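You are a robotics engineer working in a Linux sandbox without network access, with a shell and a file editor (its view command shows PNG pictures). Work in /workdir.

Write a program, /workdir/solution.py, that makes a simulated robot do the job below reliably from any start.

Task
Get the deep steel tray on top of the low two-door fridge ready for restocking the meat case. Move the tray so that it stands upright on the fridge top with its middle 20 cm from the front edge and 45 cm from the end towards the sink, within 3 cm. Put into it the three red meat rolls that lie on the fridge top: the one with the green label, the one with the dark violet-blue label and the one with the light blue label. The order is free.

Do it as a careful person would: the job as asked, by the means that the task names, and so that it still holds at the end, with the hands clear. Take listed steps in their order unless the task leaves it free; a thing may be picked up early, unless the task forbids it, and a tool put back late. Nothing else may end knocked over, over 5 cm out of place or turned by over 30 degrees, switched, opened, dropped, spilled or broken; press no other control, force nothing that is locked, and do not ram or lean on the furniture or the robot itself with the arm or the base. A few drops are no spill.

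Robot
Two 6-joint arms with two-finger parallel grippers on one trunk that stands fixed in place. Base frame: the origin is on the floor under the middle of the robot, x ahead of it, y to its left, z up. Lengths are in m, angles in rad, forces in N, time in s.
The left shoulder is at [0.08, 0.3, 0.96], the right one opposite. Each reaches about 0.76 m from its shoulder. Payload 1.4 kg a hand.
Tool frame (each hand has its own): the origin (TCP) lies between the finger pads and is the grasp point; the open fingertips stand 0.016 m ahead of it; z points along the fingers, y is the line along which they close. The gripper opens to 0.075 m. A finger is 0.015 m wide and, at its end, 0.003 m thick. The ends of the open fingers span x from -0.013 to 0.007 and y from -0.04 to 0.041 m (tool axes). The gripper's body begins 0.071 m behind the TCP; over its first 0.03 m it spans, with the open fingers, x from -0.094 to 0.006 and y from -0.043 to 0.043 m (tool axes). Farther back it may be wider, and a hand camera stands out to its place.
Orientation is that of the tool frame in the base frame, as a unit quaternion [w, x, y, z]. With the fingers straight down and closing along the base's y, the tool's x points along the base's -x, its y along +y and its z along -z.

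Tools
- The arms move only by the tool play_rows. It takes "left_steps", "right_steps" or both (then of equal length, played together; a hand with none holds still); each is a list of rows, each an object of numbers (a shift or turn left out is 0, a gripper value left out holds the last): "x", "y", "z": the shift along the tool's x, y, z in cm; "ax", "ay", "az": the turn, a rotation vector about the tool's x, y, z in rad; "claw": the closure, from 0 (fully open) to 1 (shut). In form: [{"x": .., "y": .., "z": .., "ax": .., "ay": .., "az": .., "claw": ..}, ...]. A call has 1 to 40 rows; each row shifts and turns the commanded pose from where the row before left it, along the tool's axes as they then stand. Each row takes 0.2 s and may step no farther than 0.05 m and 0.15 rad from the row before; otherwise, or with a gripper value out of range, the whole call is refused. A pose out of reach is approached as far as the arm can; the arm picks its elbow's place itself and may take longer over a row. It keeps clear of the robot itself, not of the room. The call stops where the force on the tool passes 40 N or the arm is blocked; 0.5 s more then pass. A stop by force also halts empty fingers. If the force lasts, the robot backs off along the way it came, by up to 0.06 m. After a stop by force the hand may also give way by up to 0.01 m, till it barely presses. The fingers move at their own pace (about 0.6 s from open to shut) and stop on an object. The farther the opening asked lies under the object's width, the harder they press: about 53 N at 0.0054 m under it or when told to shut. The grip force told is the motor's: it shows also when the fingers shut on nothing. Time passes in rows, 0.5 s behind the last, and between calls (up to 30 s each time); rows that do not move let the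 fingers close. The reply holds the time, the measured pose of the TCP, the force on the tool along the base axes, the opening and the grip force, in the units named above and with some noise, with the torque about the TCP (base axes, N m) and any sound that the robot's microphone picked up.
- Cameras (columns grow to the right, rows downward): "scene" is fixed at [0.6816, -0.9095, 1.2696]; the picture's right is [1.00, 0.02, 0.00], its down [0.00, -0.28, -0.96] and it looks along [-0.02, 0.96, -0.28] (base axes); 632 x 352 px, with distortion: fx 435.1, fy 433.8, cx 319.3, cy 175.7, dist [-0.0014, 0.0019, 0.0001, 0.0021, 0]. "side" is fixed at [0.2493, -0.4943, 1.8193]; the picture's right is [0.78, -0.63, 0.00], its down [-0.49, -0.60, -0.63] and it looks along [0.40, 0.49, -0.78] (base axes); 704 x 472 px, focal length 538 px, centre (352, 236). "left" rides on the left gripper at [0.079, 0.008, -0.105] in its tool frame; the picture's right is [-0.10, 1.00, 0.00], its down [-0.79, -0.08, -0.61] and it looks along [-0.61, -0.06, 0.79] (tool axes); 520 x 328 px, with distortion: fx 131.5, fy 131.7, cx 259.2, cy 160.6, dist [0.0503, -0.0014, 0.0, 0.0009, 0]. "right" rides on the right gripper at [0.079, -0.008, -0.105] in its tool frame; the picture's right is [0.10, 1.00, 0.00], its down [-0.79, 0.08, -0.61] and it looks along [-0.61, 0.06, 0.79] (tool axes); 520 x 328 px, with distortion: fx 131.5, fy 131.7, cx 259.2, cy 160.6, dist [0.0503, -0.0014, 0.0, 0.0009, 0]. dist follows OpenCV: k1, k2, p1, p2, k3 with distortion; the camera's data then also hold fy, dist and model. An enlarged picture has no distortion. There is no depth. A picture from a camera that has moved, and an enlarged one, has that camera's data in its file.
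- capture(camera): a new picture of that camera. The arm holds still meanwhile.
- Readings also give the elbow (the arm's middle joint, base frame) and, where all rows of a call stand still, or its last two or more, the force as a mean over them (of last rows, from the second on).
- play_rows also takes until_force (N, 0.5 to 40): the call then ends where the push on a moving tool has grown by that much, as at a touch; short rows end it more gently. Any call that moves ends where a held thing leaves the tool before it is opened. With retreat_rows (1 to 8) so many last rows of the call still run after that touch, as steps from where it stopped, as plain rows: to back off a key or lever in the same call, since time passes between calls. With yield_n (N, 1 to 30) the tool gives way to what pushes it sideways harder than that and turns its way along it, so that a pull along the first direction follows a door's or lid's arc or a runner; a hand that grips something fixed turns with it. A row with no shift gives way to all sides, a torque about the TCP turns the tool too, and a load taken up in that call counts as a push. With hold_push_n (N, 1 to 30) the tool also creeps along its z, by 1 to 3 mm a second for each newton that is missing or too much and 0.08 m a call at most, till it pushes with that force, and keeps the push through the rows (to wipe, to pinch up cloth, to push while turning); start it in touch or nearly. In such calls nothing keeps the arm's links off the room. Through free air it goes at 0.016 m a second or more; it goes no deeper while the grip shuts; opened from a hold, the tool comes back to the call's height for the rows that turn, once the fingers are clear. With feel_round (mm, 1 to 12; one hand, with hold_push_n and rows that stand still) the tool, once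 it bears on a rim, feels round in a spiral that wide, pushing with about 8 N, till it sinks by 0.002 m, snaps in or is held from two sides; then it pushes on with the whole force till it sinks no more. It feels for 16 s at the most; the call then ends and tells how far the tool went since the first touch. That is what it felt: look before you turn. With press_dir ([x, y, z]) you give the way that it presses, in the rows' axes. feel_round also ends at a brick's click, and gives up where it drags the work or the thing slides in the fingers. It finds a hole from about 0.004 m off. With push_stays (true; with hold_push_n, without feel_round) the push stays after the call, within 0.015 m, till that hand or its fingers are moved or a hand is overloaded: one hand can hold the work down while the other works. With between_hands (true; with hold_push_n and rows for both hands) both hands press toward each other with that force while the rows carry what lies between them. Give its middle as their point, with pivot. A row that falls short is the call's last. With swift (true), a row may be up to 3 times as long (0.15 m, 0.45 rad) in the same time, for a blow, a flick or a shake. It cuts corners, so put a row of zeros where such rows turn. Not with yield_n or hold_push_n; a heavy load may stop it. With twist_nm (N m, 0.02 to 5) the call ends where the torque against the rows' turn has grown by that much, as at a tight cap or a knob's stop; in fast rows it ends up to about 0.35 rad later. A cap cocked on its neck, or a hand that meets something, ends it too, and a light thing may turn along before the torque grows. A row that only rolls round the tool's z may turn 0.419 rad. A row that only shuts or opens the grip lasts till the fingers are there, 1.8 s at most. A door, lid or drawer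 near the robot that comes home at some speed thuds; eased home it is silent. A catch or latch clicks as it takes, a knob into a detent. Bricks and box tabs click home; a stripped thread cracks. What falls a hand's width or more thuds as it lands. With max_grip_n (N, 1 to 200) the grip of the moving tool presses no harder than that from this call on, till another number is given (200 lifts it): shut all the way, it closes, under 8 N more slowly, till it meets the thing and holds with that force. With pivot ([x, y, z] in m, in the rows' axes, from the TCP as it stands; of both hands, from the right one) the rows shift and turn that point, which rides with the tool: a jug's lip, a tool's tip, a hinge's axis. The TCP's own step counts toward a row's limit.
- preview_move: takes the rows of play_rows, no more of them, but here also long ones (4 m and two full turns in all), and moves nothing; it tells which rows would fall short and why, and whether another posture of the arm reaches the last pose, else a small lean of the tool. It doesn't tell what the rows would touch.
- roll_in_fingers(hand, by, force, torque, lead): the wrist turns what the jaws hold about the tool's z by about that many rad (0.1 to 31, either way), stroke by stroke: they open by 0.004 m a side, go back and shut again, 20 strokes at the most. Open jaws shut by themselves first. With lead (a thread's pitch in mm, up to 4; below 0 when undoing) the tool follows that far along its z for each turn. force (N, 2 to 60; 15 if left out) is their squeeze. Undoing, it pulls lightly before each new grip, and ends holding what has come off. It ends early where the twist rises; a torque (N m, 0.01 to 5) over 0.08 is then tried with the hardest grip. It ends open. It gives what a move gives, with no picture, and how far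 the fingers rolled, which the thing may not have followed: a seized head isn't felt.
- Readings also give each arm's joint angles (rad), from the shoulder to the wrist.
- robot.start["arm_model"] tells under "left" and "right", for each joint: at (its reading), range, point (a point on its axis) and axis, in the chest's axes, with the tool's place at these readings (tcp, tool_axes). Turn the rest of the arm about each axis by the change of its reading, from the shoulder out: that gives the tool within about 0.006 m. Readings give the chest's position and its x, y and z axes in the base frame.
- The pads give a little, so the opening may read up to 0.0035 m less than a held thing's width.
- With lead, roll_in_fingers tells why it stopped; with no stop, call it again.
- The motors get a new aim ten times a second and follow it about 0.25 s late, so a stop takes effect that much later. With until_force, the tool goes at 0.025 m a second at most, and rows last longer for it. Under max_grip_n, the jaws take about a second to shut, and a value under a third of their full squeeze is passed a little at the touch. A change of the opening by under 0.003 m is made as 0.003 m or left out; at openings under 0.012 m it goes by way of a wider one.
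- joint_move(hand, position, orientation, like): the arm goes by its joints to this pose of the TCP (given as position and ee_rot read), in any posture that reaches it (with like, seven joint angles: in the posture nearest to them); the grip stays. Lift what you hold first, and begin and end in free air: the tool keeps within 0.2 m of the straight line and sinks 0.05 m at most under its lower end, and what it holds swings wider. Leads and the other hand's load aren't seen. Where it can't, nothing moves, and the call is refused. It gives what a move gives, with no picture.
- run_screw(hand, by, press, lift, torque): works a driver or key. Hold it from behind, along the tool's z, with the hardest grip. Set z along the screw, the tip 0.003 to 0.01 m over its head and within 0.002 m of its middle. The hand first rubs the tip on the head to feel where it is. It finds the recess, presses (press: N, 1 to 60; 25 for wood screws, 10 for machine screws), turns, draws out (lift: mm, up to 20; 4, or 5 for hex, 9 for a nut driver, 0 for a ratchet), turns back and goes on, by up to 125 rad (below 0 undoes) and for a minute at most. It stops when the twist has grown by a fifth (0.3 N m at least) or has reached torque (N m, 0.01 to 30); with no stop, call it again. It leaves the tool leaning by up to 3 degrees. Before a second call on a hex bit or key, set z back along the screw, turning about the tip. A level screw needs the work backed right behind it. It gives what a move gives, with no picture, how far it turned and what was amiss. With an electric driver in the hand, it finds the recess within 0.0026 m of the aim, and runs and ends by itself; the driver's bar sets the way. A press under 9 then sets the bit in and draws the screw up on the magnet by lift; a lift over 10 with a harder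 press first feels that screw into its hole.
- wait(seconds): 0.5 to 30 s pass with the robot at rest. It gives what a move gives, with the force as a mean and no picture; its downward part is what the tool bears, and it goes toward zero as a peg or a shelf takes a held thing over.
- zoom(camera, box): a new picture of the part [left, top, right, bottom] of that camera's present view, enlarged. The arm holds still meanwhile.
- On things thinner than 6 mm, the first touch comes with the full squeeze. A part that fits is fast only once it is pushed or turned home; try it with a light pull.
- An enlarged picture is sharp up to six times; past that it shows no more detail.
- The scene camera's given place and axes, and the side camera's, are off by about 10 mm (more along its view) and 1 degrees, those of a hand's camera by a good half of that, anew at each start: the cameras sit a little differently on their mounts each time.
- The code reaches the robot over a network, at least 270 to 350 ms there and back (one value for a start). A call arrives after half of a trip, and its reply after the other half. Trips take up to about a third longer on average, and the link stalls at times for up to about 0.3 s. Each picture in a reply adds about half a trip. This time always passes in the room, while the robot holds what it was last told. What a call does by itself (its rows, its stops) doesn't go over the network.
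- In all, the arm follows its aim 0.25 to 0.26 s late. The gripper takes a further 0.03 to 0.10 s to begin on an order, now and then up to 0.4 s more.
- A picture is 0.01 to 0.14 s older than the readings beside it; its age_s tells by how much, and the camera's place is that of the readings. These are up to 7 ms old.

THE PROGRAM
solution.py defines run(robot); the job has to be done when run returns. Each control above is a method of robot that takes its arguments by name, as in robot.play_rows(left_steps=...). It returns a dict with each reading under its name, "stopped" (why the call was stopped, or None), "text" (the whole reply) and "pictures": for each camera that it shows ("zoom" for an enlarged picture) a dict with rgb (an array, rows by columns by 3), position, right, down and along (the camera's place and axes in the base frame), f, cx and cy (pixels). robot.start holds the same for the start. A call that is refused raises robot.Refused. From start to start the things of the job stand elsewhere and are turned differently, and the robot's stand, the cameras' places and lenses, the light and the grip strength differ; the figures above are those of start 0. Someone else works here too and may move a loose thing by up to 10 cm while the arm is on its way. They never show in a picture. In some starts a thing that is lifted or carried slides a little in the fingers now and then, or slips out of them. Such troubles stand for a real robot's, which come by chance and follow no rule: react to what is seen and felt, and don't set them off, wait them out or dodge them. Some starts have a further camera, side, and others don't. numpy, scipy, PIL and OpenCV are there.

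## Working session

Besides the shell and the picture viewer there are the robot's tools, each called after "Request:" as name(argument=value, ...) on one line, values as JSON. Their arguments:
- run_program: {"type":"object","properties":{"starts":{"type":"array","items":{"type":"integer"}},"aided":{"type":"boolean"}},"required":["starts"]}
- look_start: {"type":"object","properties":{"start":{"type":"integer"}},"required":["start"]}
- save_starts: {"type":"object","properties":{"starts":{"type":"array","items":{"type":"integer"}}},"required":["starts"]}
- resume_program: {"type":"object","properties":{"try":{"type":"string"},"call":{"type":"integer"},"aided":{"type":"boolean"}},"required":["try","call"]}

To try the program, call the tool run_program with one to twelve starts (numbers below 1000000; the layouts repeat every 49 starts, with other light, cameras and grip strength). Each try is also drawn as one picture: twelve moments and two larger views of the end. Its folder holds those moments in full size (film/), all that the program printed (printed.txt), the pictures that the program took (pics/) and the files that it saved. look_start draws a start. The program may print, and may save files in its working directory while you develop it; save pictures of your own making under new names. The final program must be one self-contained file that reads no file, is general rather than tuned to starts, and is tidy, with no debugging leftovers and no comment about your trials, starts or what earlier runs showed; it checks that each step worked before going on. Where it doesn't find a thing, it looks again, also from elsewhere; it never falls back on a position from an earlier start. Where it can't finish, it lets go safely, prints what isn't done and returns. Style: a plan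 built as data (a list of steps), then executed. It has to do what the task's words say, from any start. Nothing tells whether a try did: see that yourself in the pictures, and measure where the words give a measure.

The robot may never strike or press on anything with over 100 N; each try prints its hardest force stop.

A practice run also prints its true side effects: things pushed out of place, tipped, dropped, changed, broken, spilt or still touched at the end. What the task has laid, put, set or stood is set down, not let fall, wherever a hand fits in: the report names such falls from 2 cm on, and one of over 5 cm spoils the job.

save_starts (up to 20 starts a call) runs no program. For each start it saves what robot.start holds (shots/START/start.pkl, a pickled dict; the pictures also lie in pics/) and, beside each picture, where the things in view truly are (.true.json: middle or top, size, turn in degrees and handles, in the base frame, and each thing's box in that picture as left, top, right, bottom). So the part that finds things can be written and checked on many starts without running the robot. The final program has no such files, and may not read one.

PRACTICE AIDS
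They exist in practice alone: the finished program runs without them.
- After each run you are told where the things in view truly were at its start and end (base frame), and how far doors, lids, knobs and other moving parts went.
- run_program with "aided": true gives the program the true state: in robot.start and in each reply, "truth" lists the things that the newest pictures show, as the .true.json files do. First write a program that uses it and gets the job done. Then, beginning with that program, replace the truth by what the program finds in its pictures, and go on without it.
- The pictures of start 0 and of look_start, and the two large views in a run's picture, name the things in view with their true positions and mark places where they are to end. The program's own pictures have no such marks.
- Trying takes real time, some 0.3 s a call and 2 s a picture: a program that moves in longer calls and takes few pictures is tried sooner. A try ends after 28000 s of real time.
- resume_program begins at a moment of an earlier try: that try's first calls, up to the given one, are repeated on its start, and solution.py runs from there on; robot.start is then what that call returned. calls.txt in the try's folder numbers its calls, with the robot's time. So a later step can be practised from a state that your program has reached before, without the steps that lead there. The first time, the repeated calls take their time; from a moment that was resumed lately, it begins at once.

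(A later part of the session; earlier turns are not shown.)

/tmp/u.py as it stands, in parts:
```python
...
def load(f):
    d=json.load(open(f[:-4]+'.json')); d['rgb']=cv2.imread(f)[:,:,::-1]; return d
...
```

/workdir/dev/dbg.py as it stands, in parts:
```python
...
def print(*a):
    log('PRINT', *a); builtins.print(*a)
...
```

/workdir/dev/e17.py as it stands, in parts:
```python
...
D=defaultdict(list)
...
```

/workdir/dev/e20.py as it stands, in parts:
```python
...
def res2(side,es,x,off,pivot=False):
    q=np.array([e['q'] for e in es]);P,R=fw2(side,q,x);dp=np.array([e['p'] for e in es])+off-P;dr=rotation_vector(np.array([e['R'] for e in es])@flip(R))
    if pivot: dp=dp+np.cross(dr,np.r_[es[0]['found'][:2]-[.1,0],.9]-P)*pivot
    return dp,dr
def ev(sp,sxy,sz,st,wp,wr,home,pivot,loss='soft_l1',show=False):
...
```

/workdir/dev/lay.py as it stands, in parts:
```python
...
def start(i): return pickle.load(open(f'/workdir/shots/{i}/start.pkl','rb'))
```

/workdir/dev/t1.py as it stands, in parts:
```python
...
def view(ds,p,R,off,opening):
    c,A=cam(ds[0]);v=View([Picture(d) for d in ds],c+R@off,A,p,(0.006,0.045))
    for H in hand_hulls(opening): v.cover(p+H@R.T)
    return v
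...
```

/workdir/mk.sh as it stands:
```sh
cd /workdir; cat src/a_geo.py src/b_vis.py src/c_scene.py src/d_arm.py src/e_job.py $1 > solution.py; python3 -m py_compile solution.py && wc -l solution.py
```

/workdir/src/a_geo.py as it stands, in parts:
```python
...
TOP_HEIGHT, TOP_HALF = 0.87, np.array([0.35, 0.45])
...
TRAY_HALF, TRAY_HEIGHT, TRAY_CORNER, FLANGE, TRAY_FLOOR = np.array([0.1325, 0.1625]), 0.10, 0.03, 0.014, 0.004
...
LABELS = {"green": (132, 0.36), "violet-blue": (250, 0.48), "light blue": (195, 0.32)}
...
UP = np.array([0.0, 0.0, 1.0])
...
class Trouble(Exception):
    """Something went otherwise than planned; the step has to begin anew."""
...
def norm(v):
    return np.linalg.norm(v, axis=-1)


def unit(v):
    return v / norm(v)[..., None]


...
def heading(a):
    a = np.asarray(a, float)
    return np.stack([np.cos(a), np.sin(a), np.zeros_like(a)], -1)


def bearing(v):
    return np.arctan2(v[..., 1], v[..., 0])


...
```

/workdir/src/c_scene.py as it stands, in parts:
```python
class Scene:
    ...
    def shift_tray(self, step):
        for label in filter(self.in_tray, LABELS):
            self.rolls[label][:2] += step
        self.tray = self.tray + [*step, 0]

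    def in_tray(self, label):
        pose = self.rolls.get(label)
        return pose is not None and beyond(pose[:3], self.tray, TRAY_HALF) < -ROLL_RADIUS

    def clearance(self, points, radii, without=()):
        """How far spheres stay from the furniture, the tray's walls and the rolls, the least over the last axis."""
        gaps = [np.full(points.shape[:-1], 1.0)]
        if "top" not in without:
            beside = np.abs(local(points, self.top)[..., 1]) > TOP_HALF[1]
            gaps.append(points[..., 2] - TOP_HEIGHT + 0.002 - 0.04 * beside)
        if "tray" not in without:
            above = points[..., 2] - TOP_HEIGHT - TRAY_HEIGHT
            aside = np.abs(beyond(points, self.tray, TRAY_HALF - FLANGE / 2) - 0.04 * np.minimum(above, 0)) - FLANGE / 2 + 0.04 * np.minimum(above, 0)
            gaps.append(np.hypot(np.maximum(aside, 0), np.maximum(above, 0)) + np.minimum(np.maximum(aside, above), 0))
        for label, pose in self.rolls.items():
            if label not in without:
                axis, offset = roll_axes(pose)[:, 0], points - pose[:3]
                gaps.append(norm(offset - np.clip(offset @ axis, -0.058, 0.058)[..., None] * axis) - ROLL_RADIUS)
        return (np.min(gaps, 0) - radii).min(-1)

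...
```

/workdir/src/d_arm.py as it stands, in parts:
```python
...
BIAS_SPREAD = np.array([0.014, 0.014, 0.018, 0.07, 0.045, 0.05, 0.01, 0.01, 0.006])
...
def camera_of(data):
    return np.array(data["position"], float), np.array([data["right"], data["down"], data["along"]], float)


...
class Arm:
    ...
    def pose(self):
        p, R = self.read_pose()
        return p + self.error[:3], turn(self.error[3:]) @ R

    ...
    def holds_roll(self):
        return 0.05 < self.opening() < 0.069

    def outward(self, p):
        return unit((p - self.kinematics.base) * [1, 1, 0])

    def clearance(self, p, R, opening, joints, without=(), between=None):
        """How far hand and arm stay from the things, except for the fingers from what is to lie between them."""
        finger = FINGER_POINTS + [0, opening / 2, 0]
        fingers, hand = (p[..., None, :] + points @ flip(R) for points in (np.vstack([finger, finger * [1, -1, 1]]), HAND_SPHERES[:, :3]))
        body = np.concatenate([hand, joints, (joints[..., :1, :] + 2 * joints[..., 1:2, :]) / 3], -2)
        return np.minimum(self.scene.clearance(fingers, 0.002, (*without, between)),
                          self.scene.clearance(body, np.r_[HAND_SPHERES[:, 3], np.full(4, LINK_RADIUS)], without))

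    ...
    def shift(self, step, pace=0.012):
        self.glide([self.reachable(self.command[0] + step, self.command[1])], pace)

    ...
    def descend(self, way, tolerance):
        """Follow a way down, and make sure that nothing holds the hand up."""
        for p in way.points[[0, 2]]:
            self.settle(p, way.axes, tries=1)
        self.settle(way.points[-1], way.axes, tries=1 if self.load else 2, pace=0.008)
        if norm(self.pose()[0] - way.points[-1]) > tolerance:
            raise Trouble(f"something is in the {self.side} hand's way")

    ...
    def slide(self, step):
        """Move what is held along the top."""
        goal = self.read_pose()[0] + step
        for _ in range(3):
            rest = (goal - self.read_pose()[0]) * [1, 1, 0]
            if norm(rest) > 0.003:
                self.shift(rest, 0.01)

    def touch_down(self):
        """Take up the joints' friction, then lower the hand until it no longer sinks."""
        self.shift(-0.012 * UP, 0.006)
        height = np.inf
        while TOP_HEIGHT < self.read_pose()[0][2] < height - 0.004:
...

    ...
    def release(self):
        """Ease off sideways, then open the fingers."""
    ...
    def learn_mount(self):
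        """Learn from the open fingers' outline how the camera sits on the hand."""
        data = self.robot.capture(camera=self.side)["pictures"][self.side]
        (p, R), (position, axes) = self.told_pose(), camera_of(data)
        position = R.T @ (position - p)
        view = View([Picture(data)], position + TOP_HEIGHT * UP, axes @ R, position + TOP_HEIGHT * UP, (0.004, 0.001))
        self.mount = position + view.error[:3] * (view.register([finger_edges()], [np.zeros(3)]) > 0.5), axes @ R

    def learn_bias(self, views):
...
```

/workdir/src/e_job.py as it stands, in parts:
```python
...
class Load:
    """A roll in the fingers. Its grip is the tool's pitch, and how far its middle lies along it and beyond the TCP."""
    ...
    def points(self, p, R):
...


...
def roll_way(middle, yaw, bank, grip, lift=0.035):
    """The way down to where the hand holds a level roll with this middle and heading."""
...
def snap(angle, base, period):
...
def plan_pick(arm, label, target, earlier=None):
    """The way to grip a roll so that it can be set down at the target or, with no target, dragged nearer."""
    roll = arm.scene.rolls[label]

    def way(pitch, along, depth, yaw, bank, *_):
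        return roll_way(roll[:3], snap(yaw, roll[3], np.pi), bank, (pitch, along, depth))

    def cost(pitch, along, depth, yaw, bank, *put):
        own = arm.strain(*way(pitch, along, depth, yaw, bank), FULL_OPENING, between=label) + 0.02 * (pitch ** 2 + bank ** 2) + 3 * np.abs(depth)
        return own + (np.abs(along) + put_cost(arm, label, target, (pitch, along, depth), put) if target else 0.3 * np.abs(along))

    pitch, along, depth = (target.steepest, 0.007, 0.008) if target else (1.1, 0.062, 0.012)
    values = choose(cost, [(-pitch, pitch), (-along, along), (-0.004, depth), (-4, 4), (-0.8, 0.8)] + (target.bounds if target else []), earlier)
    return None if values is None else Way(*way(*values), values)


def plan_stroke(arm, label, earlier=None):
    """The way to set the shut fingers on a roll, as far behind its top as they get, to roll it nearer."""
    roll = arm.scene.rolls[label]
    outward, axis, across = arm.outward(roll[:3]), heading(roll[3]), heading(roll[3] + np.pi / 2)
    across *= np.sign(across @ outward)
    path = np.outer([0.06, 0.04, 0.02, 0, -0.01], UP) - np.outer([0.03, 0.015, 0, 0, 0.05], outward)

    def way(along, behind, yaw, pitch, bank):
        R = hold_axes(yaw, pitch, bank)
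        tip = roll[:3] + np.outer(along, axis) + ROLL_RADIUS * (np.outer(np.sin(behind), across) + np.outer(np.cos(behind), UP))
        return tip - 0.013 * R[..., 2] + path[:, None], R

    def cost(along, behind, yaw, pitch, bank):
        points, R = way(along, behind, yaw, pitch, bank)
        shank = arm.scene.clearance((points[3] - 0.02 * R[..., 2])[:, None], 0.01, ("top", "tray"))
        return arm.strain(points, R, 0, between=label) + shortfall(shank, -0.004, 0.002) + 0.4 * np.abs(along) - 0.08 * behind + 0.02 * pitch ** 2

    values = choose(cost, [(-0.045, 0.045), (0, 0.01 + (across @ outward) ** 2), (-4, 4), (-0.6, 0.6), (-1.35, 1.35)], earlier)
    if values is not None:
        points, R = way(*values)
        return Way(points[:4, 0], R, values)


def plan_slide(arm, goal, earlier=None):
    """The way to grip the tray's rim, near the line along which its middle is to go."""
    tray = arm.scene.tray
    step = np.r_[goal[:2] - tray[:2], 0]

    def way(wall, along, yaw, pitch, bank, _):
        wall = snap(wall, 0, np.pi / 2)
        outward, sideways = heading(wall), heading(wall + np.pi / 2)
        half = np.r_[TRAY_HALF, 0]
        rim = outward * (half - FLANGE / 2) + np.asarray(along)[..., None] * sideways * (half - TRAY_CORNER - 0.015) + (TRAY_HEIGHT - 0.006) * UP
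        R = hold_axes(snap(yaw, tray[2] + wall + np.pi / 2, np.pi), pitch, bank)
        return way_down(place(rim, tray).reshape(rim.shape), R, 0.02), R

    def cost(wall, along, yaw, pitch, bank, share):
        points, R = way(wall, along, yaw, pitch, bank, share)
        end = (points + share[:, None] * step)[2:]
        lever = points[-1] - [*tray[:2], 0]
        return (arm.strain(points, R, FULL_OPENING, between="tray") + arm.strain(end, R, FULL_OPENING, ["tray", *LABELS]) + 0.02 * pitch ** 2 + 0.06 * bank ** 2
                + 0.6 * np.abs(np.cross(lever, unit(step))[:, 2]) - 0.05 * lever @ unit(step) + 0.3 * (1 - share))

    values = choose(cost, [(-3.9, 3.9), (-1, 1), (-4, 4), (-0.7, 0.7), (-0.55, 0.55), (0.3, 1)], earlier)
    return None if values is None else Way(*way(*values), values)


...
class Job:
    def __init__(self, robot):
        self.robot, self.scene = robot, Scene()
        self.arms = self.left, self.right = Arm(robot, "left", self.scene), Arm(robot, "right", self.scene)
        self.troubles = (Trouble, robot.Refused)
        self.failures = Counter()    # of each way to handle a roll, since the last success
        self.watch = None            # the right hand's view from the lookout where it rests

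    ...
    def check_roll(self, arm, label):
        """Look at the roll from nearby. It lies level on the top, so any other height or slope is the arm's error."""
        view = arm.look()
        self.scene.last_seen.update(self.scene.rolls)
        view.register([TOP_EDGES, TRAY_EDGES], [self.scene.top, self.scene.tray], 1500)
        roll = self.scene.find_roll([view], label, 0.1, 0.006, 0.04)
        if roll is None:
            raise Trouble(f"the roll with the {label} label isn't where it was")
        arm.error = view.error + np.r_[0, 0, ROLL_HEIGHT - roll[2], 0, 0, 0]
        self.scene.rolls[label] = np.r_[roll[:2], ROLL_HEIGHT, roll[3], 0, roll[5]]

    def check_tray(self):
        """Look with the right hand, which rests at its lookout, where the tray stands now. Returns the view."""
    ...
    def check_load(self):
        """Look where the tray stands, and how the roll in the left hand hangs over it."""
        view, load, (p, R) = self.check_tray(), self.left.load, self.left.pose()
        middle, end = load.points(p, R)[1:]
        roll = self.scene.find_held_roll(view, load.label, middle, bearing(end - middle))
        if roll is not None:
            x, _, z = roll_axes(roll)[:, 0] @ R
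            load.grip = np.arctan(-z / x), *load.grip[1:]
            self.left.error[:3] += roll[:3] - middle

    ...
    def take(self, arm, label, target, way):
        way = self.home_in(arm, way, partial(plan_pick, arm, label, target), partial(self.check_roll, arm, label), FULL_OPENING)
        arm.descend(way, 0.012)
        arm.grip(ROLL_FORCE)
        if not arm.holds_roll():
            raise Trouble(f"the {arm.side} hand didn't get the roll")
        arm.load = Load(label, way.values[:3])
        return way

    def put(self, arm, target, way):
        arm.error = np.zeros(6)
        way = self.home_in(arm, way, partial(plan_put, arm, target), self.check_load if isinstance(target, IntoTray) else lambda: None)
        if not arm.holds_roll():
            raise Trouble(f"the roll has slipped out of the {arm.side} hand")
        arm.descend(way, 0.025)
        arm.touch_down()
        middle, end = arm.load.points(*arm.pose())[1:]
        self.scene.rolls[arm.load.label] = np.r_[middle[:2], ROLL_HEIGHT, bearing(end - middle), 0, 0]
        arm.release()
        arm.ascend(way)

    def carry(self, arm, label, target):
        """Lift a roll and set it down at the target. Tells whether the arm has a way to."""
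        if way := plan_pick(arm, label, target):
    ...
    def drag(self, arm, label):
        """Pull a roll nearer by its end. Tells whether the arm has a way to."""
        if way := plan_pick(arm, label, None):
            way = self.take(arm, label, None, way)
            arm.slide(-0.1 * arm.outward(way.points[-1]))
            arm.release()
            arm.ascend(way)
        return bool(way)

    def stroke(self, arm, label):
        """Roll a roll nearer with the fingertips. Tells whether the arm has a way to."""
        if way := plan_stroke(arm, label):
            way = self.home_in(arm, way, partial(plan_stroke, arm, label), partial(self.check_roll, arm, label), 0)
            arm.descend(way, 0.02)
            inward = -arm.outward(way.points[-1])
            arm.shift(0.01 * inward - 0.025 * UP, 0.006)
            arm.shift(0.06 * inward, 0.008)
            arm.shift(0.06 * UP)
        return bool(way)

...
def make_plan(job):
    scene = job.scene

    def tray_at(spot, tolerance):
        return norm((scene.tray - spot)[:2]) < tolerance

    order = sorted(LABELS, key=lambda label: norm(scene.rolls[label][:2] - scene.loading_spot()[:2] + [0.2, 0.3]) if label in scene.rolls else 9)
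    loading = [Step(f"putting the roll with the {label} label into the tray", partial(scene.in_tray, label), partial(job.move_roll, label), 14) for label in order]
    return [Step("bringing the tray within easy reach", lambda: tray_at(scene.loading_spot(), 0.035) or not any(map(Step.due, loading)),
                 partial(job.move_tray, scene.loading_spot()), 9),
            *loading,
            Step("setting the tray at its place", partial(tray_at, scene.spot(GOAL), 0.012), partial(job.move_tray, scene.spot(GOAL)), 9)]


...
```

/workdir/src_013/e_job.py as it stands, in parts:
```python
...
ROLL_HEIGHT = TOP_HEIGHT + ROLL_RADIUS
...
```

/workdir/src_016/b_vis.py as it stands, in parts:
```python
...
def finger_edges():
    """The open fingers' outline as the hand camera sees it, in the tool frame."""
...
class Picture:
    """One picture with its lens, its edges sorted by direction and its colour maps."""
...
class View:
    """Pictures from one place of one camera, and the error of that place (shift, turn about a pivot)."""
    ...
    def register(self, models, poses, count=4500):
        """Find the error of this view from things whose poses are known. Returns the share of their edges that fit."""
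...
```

```bash
cd /workdir && export OMP_NUM_THREADS=1 OPENBLAS_NUM_THREADS=1 && cp -r src src_019 && python3 - <<'EOF'
p='/workdir/src/d_arm.py';s=open(p).read()
s=s.replace("""        self.mount = position + view.error[:3] * (view.register([finger_edges()], [np.zeros(3)]) > 0.5), axes @ R
""","""        if view.register([finger_edges()], [np.zeros(3)]) > 0.5:
            position = position + view.error[:3]
        self.mount = position, axes @ R
""")
open(p,'w').write(s)
EOF
cat > dev/e23.py <<'EOF'
__name__='x'
src=open('/workdir/dev/e20.py').read().split('old=BIAS')[0];exec(src)
import os
def learned(n,side):
    s=start(n);d=s['pictures'][side];p=np.array(s[side+'_position']);R=Rotation.from_quat(np.roll(s[side+'_ee_rot'],-1)).as_matrix()
    pos,ax=camera_of(d);pos=R.T@(pos-p);v=View([Picture(d)],pos+TOP_HEIGHT*UP,ax@R,pos+TOP_HEIGHT*UP,(.004,.001));q=v.register([finger_edges()],[np.zeros(3)]);return v.error[:3]
if not os.path.exists('/tmp/mounts.pkl'): pickle.dump({k:learned(int(k[0].split('start')[1]),k[1]) for k in D},open('/tmp/mounts.pkl','wb'))
M=pickle.load(open('/tmp/mounts.pkl','rb'));X=[]
for key,es in D.items():
    for e in es: e['p']=e['p']-e['R']@M[key]
    side=key[1]
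    def f(x):
        a,b=res2(side,es,x,0)
        return np.r_[np.ravel(a)/.003,np.ravel(b)/.012,x[:6]/BIAS_SPREAD[:6],x[6:9]/.006,x[9:]/.008]
    X.append(least_squares(f,np.zeros(12),x_scale=.01,loss='soft_l1',f_scale=2).x[9:]*[1,1 if side=='left' else -1,1])
print(np.mean(X,0)*1e3,np.std(X,0)*1e3)
old=BIAS_SPREAD[:6];new=np.radians([.4,.4,.6,2.2,1.3,2.5]);mid=np.radians([.5,.5,.7,3,2,2.5])
for name,a in dict(cur=(old,.01,.006,1e-5,.003,.012,0,0),cur2=(old,.007,.003,1e-5,.003,.012,0,0),home=(old,.007,.002,1e-5,.003,.012,1,0),both=(old,.007,.002,.002,.003,.012,1,0),
   new=(new,.007,.002,1e-5,.003,.012,1,0),newn=(new,.007,.003,1e-5,.003,.012,0,0),mid=(mid,.007,.002,1e-5,.003,.012,1,0),midn=(mid,.007,.003,1e-5,.003,.012,0,0),mid3=(mid,.007,.003,1e-5,.003,.02,0,0)).items():
    print(name,ev(*a),flush=True)
EOF
python3 dev/e23.py
```

```text
[ 1.076  0.001 -0.407] [1.104 1.386 2.801]
cur 4.4 [ 6  7  8  9  9 14] mean [-1.9 -0.7 -1.5] sd [2.6 2.4 2.5]
cur2 4.4 [ 6  7  8  9  9 13] mean [-1.8 -0.7 -1.5] sd [2.6 2.5 2.4]
home 4.3 [ 6  6  7  8  9 16] mean [-1.9 -0.6 -1.4] sd [2.9 2.4 2.4]
both 4.2 [ 6  6  6  6  9 17] mean [-1.5 -1.6 -1.1] sd [2.9 2.2 2.3]
new 4.2 [ 6  6  6  7  9 16] mean [-1.6 -0.5 -1.6] sd [3.  2.3 2.3]
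newn 4.4 [ 6  7  8  8  8 13] mean [-1.5 -0.7 -1.7] sd [2.7 2.4 2.4]
mid 4.2 [ 6  6  6  7  9 16] mean [-1.7 -0.5 -1.5] sd [2.9 2.3 2.3]
midn 4.4 [ 6  7  8  8  8 13] mean [-1.6 -0.7 -1.6] sd [2.7 2.4 2.4]
mid3 4.4 [ 6  7  8  9 10 14] mean [-1.7 -0.6 -1.6] sd [2.8 2.5 2.4]
```

```bash
cd /workdir && ls runs/019_start12 | grep -v '^d[0-9]'; cat runs/019_start12/printed.txt; grep -h "  load" runs/01[789]*/log.txt | cut -c1-100 | awk '{print $0}' | sort -k6 | head -70 | column -c 200
```

```text
calls.txt
film
film.png
log.txt
pics
printed.txt
raw.pkl
solution.py
While putting the roll with the violet-blue label into the tray: the left arm was stopped: stopped in row 1 (left hand): the held thing left the tool; the commanded pose is now the measured one
While putting the roll with the light blue label into the tray: something is in the right hand's way
While putting the roll with the light blue label into the tray: something is in the right hand's way
Not done: setting the tray at its placebash: column: command not found
```

```bash
cd /workdir && python3 - <<'EOF'
def sub(p,*pairs):
    s=open(p).read()
    for a,b in pairs:
        assert s.count(a)==1,(p,a,s.count(a))
        s=s.replace(a,b)
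    open(p,'w').write(s)
sub('/workdir/src/e_job.py',
("""    roll = arm.scene.rolls[label]

    def way(pitch, along, depth, yaw, bank, *_):
        return roll_way(roll[:3], snap(yaw, roll[3], np.pi), bank, (pitch, along, depth))
""","""    roll, lift = arm.scene.rolls[label], 0.09 if arm.scene.in_tray(label) else 0.035

    def way(pitch, along, depth, yaw, bank, *_):
        return roll_way(roll[:3], snap(yaw, roll[3], np.pi), bank, (pitch, along, depth), lift)
"""),
("+ 3 * np.abs(depth)","+ 3 * np.abs(depth + 0.005)"),
("(-0.004, depth)","(-0.007, depth)"),
("""    outward, axis, across = arm.outward(roll[:3]), heading(roll[3]), heading(roll[3] + np.pi / 2)
""","""    outward, axis, across = -arm.homeward(label), heading(roll[3]), heading(roll[3] + np.pi / 2)
"""),
("(TRAY_HEIGHT - 0.006) * UP","(TRAY_HEIGHT - 0.01) * UP"),
("""    step = np.r_[goal[:2] - tray[:2], 0]
""","""    step = np.r_[goal[:2] - tray[:2], 0]
    pulling = 0.4 if any(map(arm.scene.in_tray, LABELS)) else -0.05    # the wrist gives way when it pulls a heavy tray
"""),
("- 0.05 * lever @ unit(step) + 0.3 * (1 - share))","+ pulling * (lever @ unit(step)) + 0.3 * (1 - share) + 0.1)"),
("""        self.watch = None  ""","""        self.laid = set()            # the rolls that were set down when they last left a hand
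        self.watch = None  """),
("""        arm.error = view.error + np.r_[0, 0, ROLL_HEIGHT - roll[2], 0, 0, 0]
        self.scene.rolls[label] = np.r_[roll[:2], ROLL_HEIGHT, roll[3], 0, roll[5]]
""","""        self.scene.lay(label, roll[:3], roll[3])
        arm.error = view.error + np.r_[self.scene.rolls[label][:3] - roll[:3], 0, 0, 0]
"""),
("It lies level on the top, so","It lies level, so"),
("""        arm.load = Load(label, way.values[:3])
        return way
""","""        arm.load = Load(label, way.values[:3])
        self.laid.discard(label)
        return way
"""),
("""        if not arm.holds_roll():
            raise Trouble(f"the roll has slipped out of the {arm.side} hand")
        arm.descend(way, 0.025)
        arm.touch_down()
        middle, end = arm.load.points(*arm.pose())[1:]
        self.scene.rolls[arm.load.label] = np.r_[middle[:2], ROLL_HEIGHT, bearing(end - middle), 0, 0]
        arm.release()
""","""        arm.descend(way, 0.025)
        if not arm.holds_roll():
            raise Trouble(f"the roll has slipped out of the {arm.side} hand")
        arm.touch_down()
        middle, end = arm.load.points(*arm.pose())[1:]
        self.scene.lay(arm.load.label, middle, bearing(end - middle))
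        self.laid.add(arm.load.label)
        arm.release()
"""),
("arm.slide(-0.1 * arm.outward(way.points[-1]))","arm.slide(0.1 * arm.homeward(label))"),
("""            inward = -arm.outward(way.points[-1])
            arm.shift(0.01 * inward - 0.025 * UP, 0.006)
            arm.shift(0.06 * inward, 0.008)
""","""            arm.shift(0.01 * arm.homeward(label) - 0.025 * UP, 0.006)
            arm.shift(0.06 * arm.homeward(label), 0.008)
"""),
("""        self.check_tray()
        step = way.values[-1] * (goal - scene.tray)[:2]
        arm.slide(np.r_[step, 0])
        scene.shift_tray(step)
        arm.release()
""","""        end = (scene.tray + way.values[-1] * (goal - scene.tray))[:2]
        for _ in range(3):
            self.check_tray()
            step = end - scene.tray[:2]
            if norm(step) < 0.008:
                break
            arm.slide(np.r_[step, 0])
            scene.shift_tray(step)
        arm.release()
"""),
("""        return norm((scene.tray - spot)[:2]) < tolerance
""","""        return norm((scene.tray - spot)[:2]) < tolerance

    def laid_in_tray(label):
        return label in job.laid and scene.in_tray(label)
"""),
("partial(scene.in_tray, label), partial(job.move_roll","partial(laid_in_tray, label), partial(job.move_roll"),
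)
sub('/workdir/src/c_scene.py',
("""    def clearance(self, points, radii""","""    def lay(self, label, middle, yaw):
        \"\"\"Note that a roll lies level here, on the top or on the tray's floor.\"\"\"
        self.rolls[label] = np.r_[middle[:2], ROLL_HEIGHT, yaw, 0, 0]
        self.rolls[label][2] += TRAY_FLOOR * self.in_tray(label)

    def clearance(self, points, radii"""))
sub('/workdir/src/d_arm.py',
("""    def clearance(self, p, R, opening""","""    def homeward(self, label):
        \"\"\"The direction in which a roll gets easier to grip: towards the shoulder, or away from the tray's walls.\"\"\"
        middle = self.scene.rolls[label][:3]
        return heading(bearing(self.scene.tray[:2] - middle[:2])) if self.scene.in_tray(label) else -self.outward(middle)

    def clearance(self, p, R, opening"""))
EOF
sh mk.sh dev/dbg.py
```

```text
1394 solution.py
```

```bash
cd /workdir && sed -i 's/ + 0.3 \* (1 - share) + 0.1)/ + 0.3 * (1 - share))/' src/e_job.py && sh mk.sh dev/dbg.py
```

```text
1394 solution.py
```

Request:
resume_program(try="019_start12", call=79, aided=true)

```text
start 12: the program ran to its end; ended at 730 s after 220 calls; force stops 0; side effects: none; picture: runs/020_start12/film.png
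truly, at the start (base frame, m): steel pan middle [0.664, 0.235, 0.92], turned -90.0 degrees; bench fridge top top [0.648, 0.13, 0.87], turned -90.0 degrees; one-pound lean beef roll middle [0.542, -0.242, 0.901], turned 82.0 degrees; one-pound ground sirloin roll middle [0.387, -0.234, 0.901], turned 168.0 degrees; one-pound ground round roll middle [0.783, -0.219, 0.901], turned 16.0 degrees; log card middle [0.5, 0.76, 0.88], turned -86.0 degrees; right bench fridge door middle [0.32, -0.093, 0.546], turned to 0.0 degrees (shut 0.0, open 105.0)
truly, at the end (base frame, m): steel pan middle [0.492, 0.133, 0.92], turned -91.0 degrees; bench fridge top top [0.648, 0.13, 0.87], turned -90.0 degrees; one-pound lean beef roll middle [0.491, 0.034, 0.905], turned -3.0 degrees; one-pound ground sirloin roll middle [0.492, 0.208, 0.905], turned 176.0 degrees; one-pound ground round roll middle [0.494, 0.125, 0.905], turned 2.0 degrees
truly, parts that move: right bench fridge door turns from 0 (shut) to 105 (open) degrees: 0 at the start, 0 to 0 on the way, 0 at the end; left bench fridge door turns from 0 (shut) to 105 (open) degrees: 0 at the start, 0 to 0 on the way, 0 at the end
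The tray is at its place with the three rolls in it.
```

```bash
cd /workdir && cut -c1-200 runs/020_start12/log.txt
```

```text
  208   grip left 0.0 32.3
  226   grip right 0.0 31.5
  287 BEARINGS True left [ 0.1  0.6 -0.3  2.  -0.9  0.1][ 0  1 -3] right [0.6 0.4 0.4 3.3 0.4 1.8][ 5 -6  2] top e[-8 -1]0.1
  287    shares ['0.66', '0.65', '0.60', '0.65', '0.51', '0.58', '0.66', '0.65']
  299 SURVEY d01 #9  tray[435 299]0e[1 1]0 g[ 537 -244]83,s10,q0.47e[ 3 -1  1]1 v[412 232]177,s-7,q0.25e[ 6  4 -3]0 l[ 777 -220]16,s12,q0.44e[ 2  0 -1]0
  299 TAKE left violet-blue IntoTray
  313   roll d02 #10  v[411 228]178,s0,q0.53e[ 4 -1  0]1 arm [-1 -2  7] [ 0 -1  0]
  322   down left [0.166, 0.0, -0.005, -1.117, -0.056, -0.0, 0.091, 0.0, -0.042, 0.238] miss [-1  1 -2] 0 cmd [ 0  0 -5]
  325   grip left 0.0616 45.0
  332   tray d03 #11  tray[434 297]0e[ 1 -2]0 0.65
  332   load arm [-3  3  6] pitch 0 q0.23 e[ 3  7 -1]1 0.0616
  340   down left [-0.0, 0.091, 0.0, -0.042, 0.238] miss [-1 -2  8] 1 cmd [5 5 6]
  343   touch 909 899 cmd -24 [5.8, -0.5, 6.9]
  345   open left [438 384 894] [0 1 3] 0.0746
  358 SURVEY d04 #13  tray[435 299]0e[2 1]0 g[ 537 -244]83,s11,q0.47e[ 2 -1  1]1 v[434 377]179,s-23,q0.42e[3 2 0]2 l[ 775 -220]16,s11,q0.45e[0 0 0]0
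  358 TAKE right green BesideTray
  380   roll d05 #14  g[ 536 -243]83,s0,q0.46e[1 0 0]1 arm [ 2 -5  3] [ 0 -1  0]
  388   down right [0.189, 0.0, -0.005, 0.273, -0.105, 0.0, 0.0, 0.759, 0.0] miss [-1 -1  2] 0 cmd [ 1  2 -2]
  391   grip right 0.0618 45.0
  402   down right [0.0, 0.0, 0.76, 0.0] miss [ 0  2 13] 1 cmd [1 3 7]
  405   touch 909 898 cmd -24 [3.8, 2.7, 5.0]
  408   open right [389   1 898] [ 1  0 -1] 0.0748
  490 SURVEY d06 #20  tray[435 299]0e[2 0]0 g[395  -3]43,s13,q0.48e[ 2 -1  0]1 v[435 375]179,s-14,q0.41e[4 0 0]2 l[ 776 -221]16,s9,q0.46e[1 0 0]0
  490 TAKE left green IntoTray
  507   roll d07 #21  g[399  -5]42,s0,q0.55e[ 6 -3  0]0 arm [ 2 -5  7] [1 0 0]
  515   down left [0.189, -0.0, -0.005, 0.395, -0.093, 0.0, -0.091, 0.0, -0.001, -0.234] miss [-1  0  1] 0 cmd [ 1  2 -5]
  518   grip left 0.0616 45.1
  526   tray d08 #22  tray[433 295]0e[ 0 -4]0 0.55
  526   load arm [-6  3  2] pitch -1 q0.11 e[ 0  4 -4]0 0.0616
  534   down left [0.0, -0.091, 0.0, -0.001, -0.234] miss [-1 -1  7] 2 cmd [ 5 -3  6]
  537   touch 907 896 cmd -24 [1.1, 0.8, 3.9]
  540   open left [440 199 894] [1 1 2] 0.0746
  554 SURVEY d09 #24  tray[435 298]0e[2 0]0 g[439 200]-3,s15,q0.50e[ 4  1 -6]-1 v[435 375]178,s-18,q0.42e[4 2 0]0 l[ 776 -220]16,s11,q0.45e[1 0 0]0
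  554 TAKE right light blue BesideTray
  573   roll d10 #25  l[ 774 -223]15,s0,q0.53e[-2 -3  0]-1 arm [-6 -7 -4] [-1 -1  0]
  582   down right [1.0, 0.007, 0.006, 1.428, -0.65, 0.0, -0.0, 0.813, -0.001] miss [ 5 -7  8] 2 cmd [ -6  11 -26]
  585   grip right 0.0609 44.0
  601   down right [-0.0, -0.0, 0.812, -0.002] miss [ 6  5 18] 4 cmd [ 7 10 10]
  604   touch 925 921 cmd -24 [0.9, -0.9, 4.9]
  606   open right [400   7 921] [ 0  0 -4] 0.075
  620 SURVEY d11 #27  tray[435 299]0e[2 1]0 g[439 201]-2,s2,q0.48e[ 4  2 -5]0 v[435 375]179,s-17,q0.41e[3 2 0]1 l[411  15]48,s38,q0.49e[2 0 1]1
  620 TAKE left light blue IntoTray
  634   roll d12 #28  l[412  18]47,s0,q0.67e[2 3 0]0 arm [-2  2  5] [ 1 -1 -1]
  642   down left [0.198, -0.0, -0.005, 0.963, -0.099, 0.003, -0.013, 0.0, 0.009, -0.077] miss [1 0 3] 1 cmd [ 0  2 -7]
  645   grip left 0.062 44.7
  653   tray d13 #29  tray[433 296]-1e[ 0 -2]-1 0.61
  653   load arm [-7 -2  4] pitch -3 q0.31 e[-2  0  4]1 0.0616
  662   down left [0.001, -0.013, 0.0, 0.058, -0.094] miss [-1  2  5] 1 cmd [ 3 -2  1]
  664   touch 905 903 cmd -24 [3.6, 1.1, 13.0]
  668   open left [440 286 900] [0 1 1] 0.075
  682 SURVEY d14 #31  tray[435 298]0e[2 1]0 g[438 200]-3,s6,q0.49e[ 3  1 -5]-1 v[435 375]180,s-28,q0.43e[ 4  2 -1]2 l[437 290]3,s29,q0.58e[ 1  0 -1]0
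  682 MOVE TRAY [490 128]
  694   tray d15 #32  tray[435 297]-1e[ 2 -1]-1 0.69
  701   down left [2.246, 0.601, 0.495, 0.186, 0.019, 1.0] miss [-1  0 -1] 0 cmd [1 0 1]
  703   grip left 0.0176 56.3
  703   tray d16 #33  tray[434 297]0e[ 1 -1]0 0.67
  712   slide [  56 -169    0] [  55 -167    0] [ 0  2 -1]
  712   tray d17 #34  tray[485 131]-2e[0 0]0 0.63
  716   open left [438 286 958] [-1 -2  1] 0.0748
  728 SURVEY d18 #36  tray[486 132]-1e[1 0]0 g[483  31]-2,s4,q0.48e[ 0 -2  0]1 v[487 208]178,s-19,q0.42e[3 1 0]2 l[487 125]3,s37,q0.52e[1 1 1]1
  728 PRINT The tray is at its place with the three rolls in it.
  728 cpu 68
```

View /workdir/runs/020_start12/film.png

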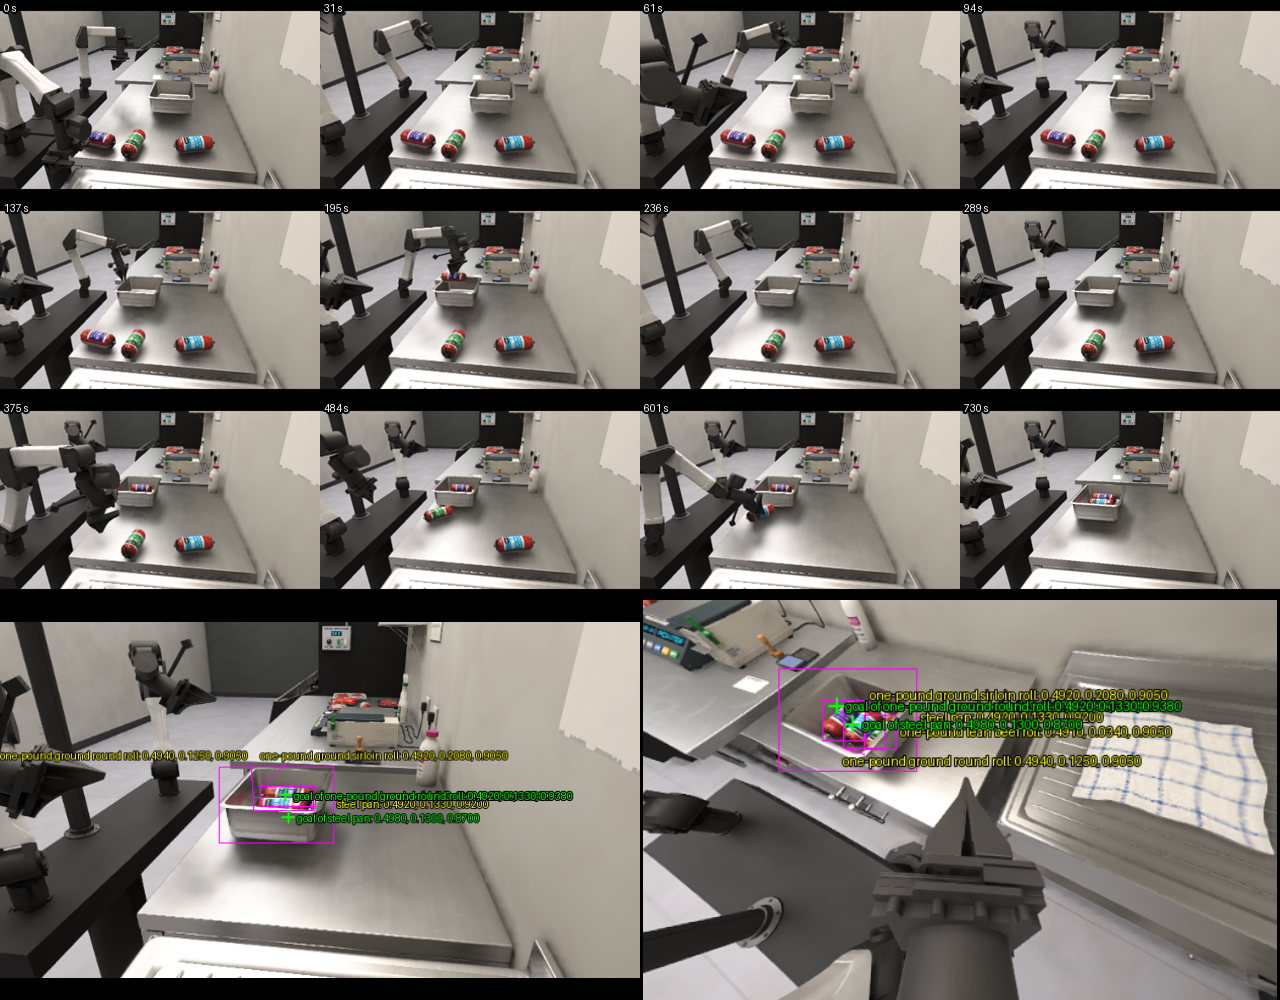

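Request:
run_program(starts=[28,29,30,31,34,36,38,41], aided=true)

```text
start 28: the program ran to its end; ended at 604 s after 280 calls; force stops 0; side effects: none; picture: runs/021_start28/film.png
truly, at the start (base frame, m): steel pan middle [0.738, 0.271, 0.92], turned -90.0 degrees; one-pound lean beef roll middle [0.507, -0.212, 0.901], turned 40.0 degrees; one-pound ground sirloin roll middle [0.522, -0.033, 0.901], turned -5.0 degrees; one-pound ground round roll middle [0.814, -0.173, 0.901], turned -151.0 degrees; left bench fridge door middle [0.42, 0.303, 0.546], turned to 0.0 degrees (shut 0.0, open 105.0); right bench fridge door middle [0.42, -0.143, 0.546], turned to 0.0 degrees (shut 0.0, open 105.0)
truly, at the end (base frame, m): steel pan middle [0.596, 0.087, 0.92], turned -88.0 degrees; bench fridge top top [0.748, 0.08, 0.87], turned -90.0 degrees; one-pound lean beef roll middle [0.59, -0.016, 0.905], turned 10.0 degrees; one-pound ground sirloin roll middle [0.586, 0.172, 0.905], turned -3.0 degrees; one-pound ground round roll middle [0.59, 0.05, 0.905], turned -168.0 degrees
truly, parts that move: left bench fridge door turns from 0 (shut) to 105 (open) degrees: 0 at the start, 0 to 0 on the way, 0 at the end; right bench fridge door turns from 0 (shut) to 105 (open) degrees: 0 at the start, 0 to 0 on the way, 0 at the end; lid release turns from 0 (shut) to 14 (open) degrees: -0 at the start, -0 to -0 on the way, -0 at the end
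The tray is at its place with the three rolls in it.

start 29: the program ran to its end; ended at 491 s after 234 calls; force stops 0; side effects: none; picture: runs/021_start29/film.png
truly, at the start (base frame, m): steel pan middle [0.548, 0.324, 0.92], turned -90.0 degrees; bench fridge top top [0.698, 0.13, 0.87], turned -90.0 degrees; one-pound lean beef roll middle [0.515, -0.21, 0.901], turned 88.0 degrees; one-pound ground sirloin roll middle [0.418, -0.16, 0.901], turned 81.0 degrees; one-pound ground round roll middle [0.666, -0.191, 0.901], turned 113.0 degrees; left bench fridge door middle [0.37, 0.353, 0.546], turned to 0.0 degrees (shut 0.0, open 105.0); right bench fridge door middle [0.37, -0.093, 0.546], turned to 0.0 degrees (shut 0.0, open 105.0)
truly, at the end (base frame, m): steel pan middle [0.546, 0.134, 0.92], turned -89.0 degrees; bench fridge top top [0.698, 0.13, 0.87], turned -90.0 degrees; one-pound lean beef roll middle [0.558, 0.22, 0.905], turned 1.0 degrees; one-pound ground sirloin roll middle [0.546, 0.032, 0.905], turned -177.0 degrees; one-pound ground round roll middle [0.536, 0.105, 0.905], turned -176.0 degrees
truly, parts that move: left bench fridge door turns from 0 (shut) to 105 (open) degrees: 0 at the start, 0 to 0 on the way, 0 at the end; right bench fridge door turns from 0 (shut) to 105 (open) degrees: 0 at the start, 0 to 0 on the way, 0 at the end
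The tray is at its place with the three rolls in it.

start 30: the program ran to its end; ended at 438 s after 201 calls; force stops 0; side effects: none; picture: runs/021_start30/film.png
truly, at the start (base frame, m): steel pan middle [0.468, 0.274, 0.92], turned -90.0 degrees; bench fridge top top [0.698, 0.13, 0.87], turned -90.0 degrees; one-pound lean beef roll middle [0.503, -0.253, 0.901], turned -62.0 degrees; one-pound ground sirloin roll middle [0.444, -0.011, 0.901], turned -89.0 degrees; one-pound ground round roll middle [0.708, -0.176, 0.901], turned -5.0 degrees; right bench fridge door middle [0.37, -0.093, 0.546], turned to 0.0 degrees (shut 0.0, open 105.0)
truly, at the end (base frame, m): steel pan middle [0.542, 0.129, 0.92], turned -90.0 degrees; bench fridge top top [0.698, 0.13, 0.87], turned -90.0 degrees; one-pound lean beef roll middle [0.541, 0.212, 0.905], turned 179.0 degrees; one-pound ground sirloin roll middle [0.54, 0.032, 0.905], turned 9.0 degrees; one-pound ground round roll middle [0.542, 0.11, 0.905], turned 4.0 degrees
truly, parts that move: right bench fridge door turns from 0 (shut) to 105 (open) degrees: 0 at the start, 0 to 0 on the way, 0 at the end; left bench fridge door turns from 0 (shut) to 105 (open) degrees: 0 at the start, 0 to 0 on the way, 0 at the end
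The tray is at its place with the three rolls in it.

start 31: the program ran to its end; ended at 500 s after 230 calls; force stops 0; side effects: none; picture: runs/021_start31/film.png
truly, at the start (base frame, m): steel pan middle [0.641, 0.287, 0.92], turned -90.0 degrees; bench fridge top top [0.698, 0.13, 0.87], turned -90.0 degrees; one-pound lean beef roll middle [0.558, -0.206, 0.901], turned 91.0 degrees; one-pound ground sirloin roll middle [0.429, -0.094, 0.901], turned 93.0 degrees; one-pound ground round roll middle [0.709, -0.276, 0.901], turned 172.0 degrees; left bench fridge door middle [0.37, 0.353, 0.546], turned to 0.0 degrees (shut 0.0, open 105.0); right bench fridge door middle [0.37, -0.093, 0.546], turned to 0.0 degrees (shut 0.0, open 105.0)
truly, at the end (base frame, m): steel pan middle [0.548, 0.137, 0.92], turned -89.0 degrees; bench fridge top top [0.698, 0.13, 0.87], turned -90.0 degrees; one-pound lean beef roll middle [0.561, 0.036, 0.905], turned 5.0 degrees; one-pound ground sirloin roll middle [0.553, 0.224, 0.905], turned 179.0 degrees; one-pound ground round roll middle [0.545, 0.111, 0.905], turned -176.0 degrees
truly, parts that move: left bench fridge door turns from 0 (shut) to 105 (open) degrees: 0 at the start, 0 to 0 on the way, 0 at the end; right bench fridge door turns from 0 (shut) to 105 (open) degrees: 0 at the start, 0 to 0 on the way, 0 at the end
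The tray is at its place with the three rolls in it.

start 34: the program ran to its end; ended at 498 s after 224 calls; force stops 0; side effects: none; picture: runs/021_start34/film.png
truly, at the start (base frame, m): steel pan middle [0.675, 0.25, 0.92], turned -90.0 degrees; bench fridge top top [0.648, 0.08, 0.87], turned -90.0 degrees; one-pound lean beef roll middle [0.549, -0.225, 0.901], turned -71.0 degrees; one-pound ground sirloin roll middle [0.528, -0.047, 0.901], turned -164.0 degrees; one-pound ground round roll middle [0.782, -0.182, 0.901], turned 58.0 degrees
truly, at the end (base frame, m): steel pan middle [0.5, 0.085, 0.92], turned -88.0 degrees; bench fridge top top [0.648, 0.08, 0.87], turned -90.0 degrees; one-pound lean beef roll middle [0.496, 0.163, 0.905], turned 1.0 degrees; one-pound ground sirloin roll middle [0.5, -0.018, 0.905], turned -180.0 degrees; one-pound ground round roll middle [0.501, 0.071, 0.905], turned 3.0 degrees
truly, parts that move: lid release turns from 0 (shut) to 14 (open) degrees: -0 at the start, -0 to -0 on the way, -0 at the end; left bench fridge door turns from 0 (shut) to 105 (open) degrees: 0 at the start, 0 to 0 on the way, 0 at the end; right bench fridge door turns from 0 (shut) to 105 (open) degrees: 0 at the start, 0 to 0 on the way, 0 at the end
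The tray is at its place with the three rolls in it.

start 36: the program ran to its end; ended at 556 s after 253 calls; force stops 0; side effects: none; picture: runs/021_start36/film.png
truly, at the start (base frame, m): steel pan middle [0.743, 0.266, 0.92], turned -90.0 degrees; bench fridge top top [0.698, 0.13, 0.87], turned -90.0 degrees; one-pound lean beef roll middle [0.521, -0.188, 0.901], turned -10.0 degrees; one-pound ground sirloin roll middle [0.418, -0.041, 0.901], turned 70.0 degrees; one-pound ground round roll middle [0.754, -0.232, 0.901], turned 117.0 degrees; left bench fridge door middle [0.37, 0.353, 0.546], turned to 0.0 degrees (shut 0.0, open 105.0); right bench fridge door middle [0.37, -0.093, 0.546], turned to 0.0 degrees (shut 0.0, open 105.0)
truly, at the end (base frame, m): steel pan middle [0.55, 0.136, 0.92], turned -88.0 degrees; bench fridge top top [0.698, 0.13, 0.87], turned -90.0 degrees; one-pound lean beef roll middle [0.559, 0.029, 0.905], turned 4.0 degrees; one-pound ground sirloin roll middle [0.541, 0.226, 0.905], turned 180.0 degrees; one-pound ground round roll middle [0.545, 0.103, 0.905], turned 4.0 degrees
truly, parts that move: left bench fridge door turns from 0 (shut) to 105 (open) degrees: 0 at the start, 0 to 0 on the way, 0 at the end; right bench fridge door turns from 0 (shut) to 105 (open) degrees: 0 at the start, 0 to 0 on the way, 0 at the end; lid release turns from 0 (shut) to 14 (open) degrees: -0 at the start, -0 to -0 on the way, -0 at the end
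The tray is at its place with the three rolls in it.

start 38: the program ran to its end; ended at 504 s after 233 calls; force stops 0; side effects: none; picture: runs/021_start38/film.png
truly, at the start (base frame, m): steel pan middle [0.696, 0.138, 0.92], turned -90.0 degrees; one-pound lean beef roll middle [0.595, -0.256, 0.901], turned 95.0 degrees; one-pound ground sirloin roll middle [0.583, -0.076, 0.901], turned -177.0 degrees; one-pound ground round roll middle [0.763, -0.268, 0.901], turned -163.0 degrees; left bench fridge door middle [0.37, 0.303, 0.546], turned to 0.0 degrees (shut 0.0, open 105.0); right bench fridge door middle [0.37, -0.143, 0.546], turned to 0.0 degrees (shut 0.0, open 105.0)
truly, at the end (base frame, m): steel pan middle [0.543, 0.086, 0.92], turned -92.0 degrees; bench fridge top top [0.698, 0.08, 0.87], turned -90.0 degrees; one-pound lean beef roll middle [0.534, -0.02, 0.905], turned -180.0 degrees; one-pound ground sirloin roll middle [0.569, 0.159, 0.905], turned -162.0 degrees; one-pound ground round roll middle [0.538, 0.064, 0.905], turned -179.0 degrees
truly, parts that move: left bench fridge door turns from 0 (shut) to 105 (open) degrees: 0 at the start, 0 to 0 on the way, 0 at the end; right bench fridge door turns from 0 (shut) to 105 (open) degrees: 0 at the start, 0 to 0 on the way, 0 at the end; lid release turns from 0 (shut) to 14 (open) degrees: -0 at the start, -0 to -0 on the way, -0 at the end
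The tray is at its place with the three rolls in it.

start 41: the program ran to its end; ended at 448 s after 216 calls; force stops 0; side effects: none; picture: runs/021_start41/film.png
truly, at the start (base frame, m): steel pan middle [0.614, 0.206, 0.92], turned -90.0 degrees; bench fridge top top [0.698, 0.13, 0.87], turned -90.0 degrees; one-pound lean beef roll middle [0.479, -0.194, 0.901], turned -86.0 degrees; one-pound ground sirloin roll middle [0.383, -0.09, 0.901], turned -90.0 degrees; one-pound ground round roll middle [0.655, -0.127, 0.901], turned -31.0 degrees; left bench fridge door middle [0.37, 0.353, 0.546], turned to 0.0 degrees (shut 0.0, open 105.0); right bench fridge door middle [0.37, -0.093, 0.546], turned to 0.0 degrees (shut 0.0, open 105.0)
truly, at the end (base frame, m): steel pan middle [0.547, 0.135, 0.92], turned -91.0 degrees; bench fridge top top [0.698, 0.13, 0.87], turned -90.0 degrees; one-pound lean beef roll middle [0.549, 0.208, 0.905], turned 3.0 degrees; one-pound ground sirloin roll middle [0.54, 0.031, 0.905], turned 7.0 degrees; one-pound ground round roll middle [0.533, 0.103, 0.905], turned 9.0 degrees
truly, parts that move: left bench fridge door turns from 0 (shut) to 105 (open) degrees: 0 at the start, 0 to 0 on the way, 0 at the end; right bench fridge door turns from 0 (shut) to 105 (open) degrees: 0 at the start, 0 to 0 on the way, 0 at the end
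The tray is at its place with the three rolls in it.
```

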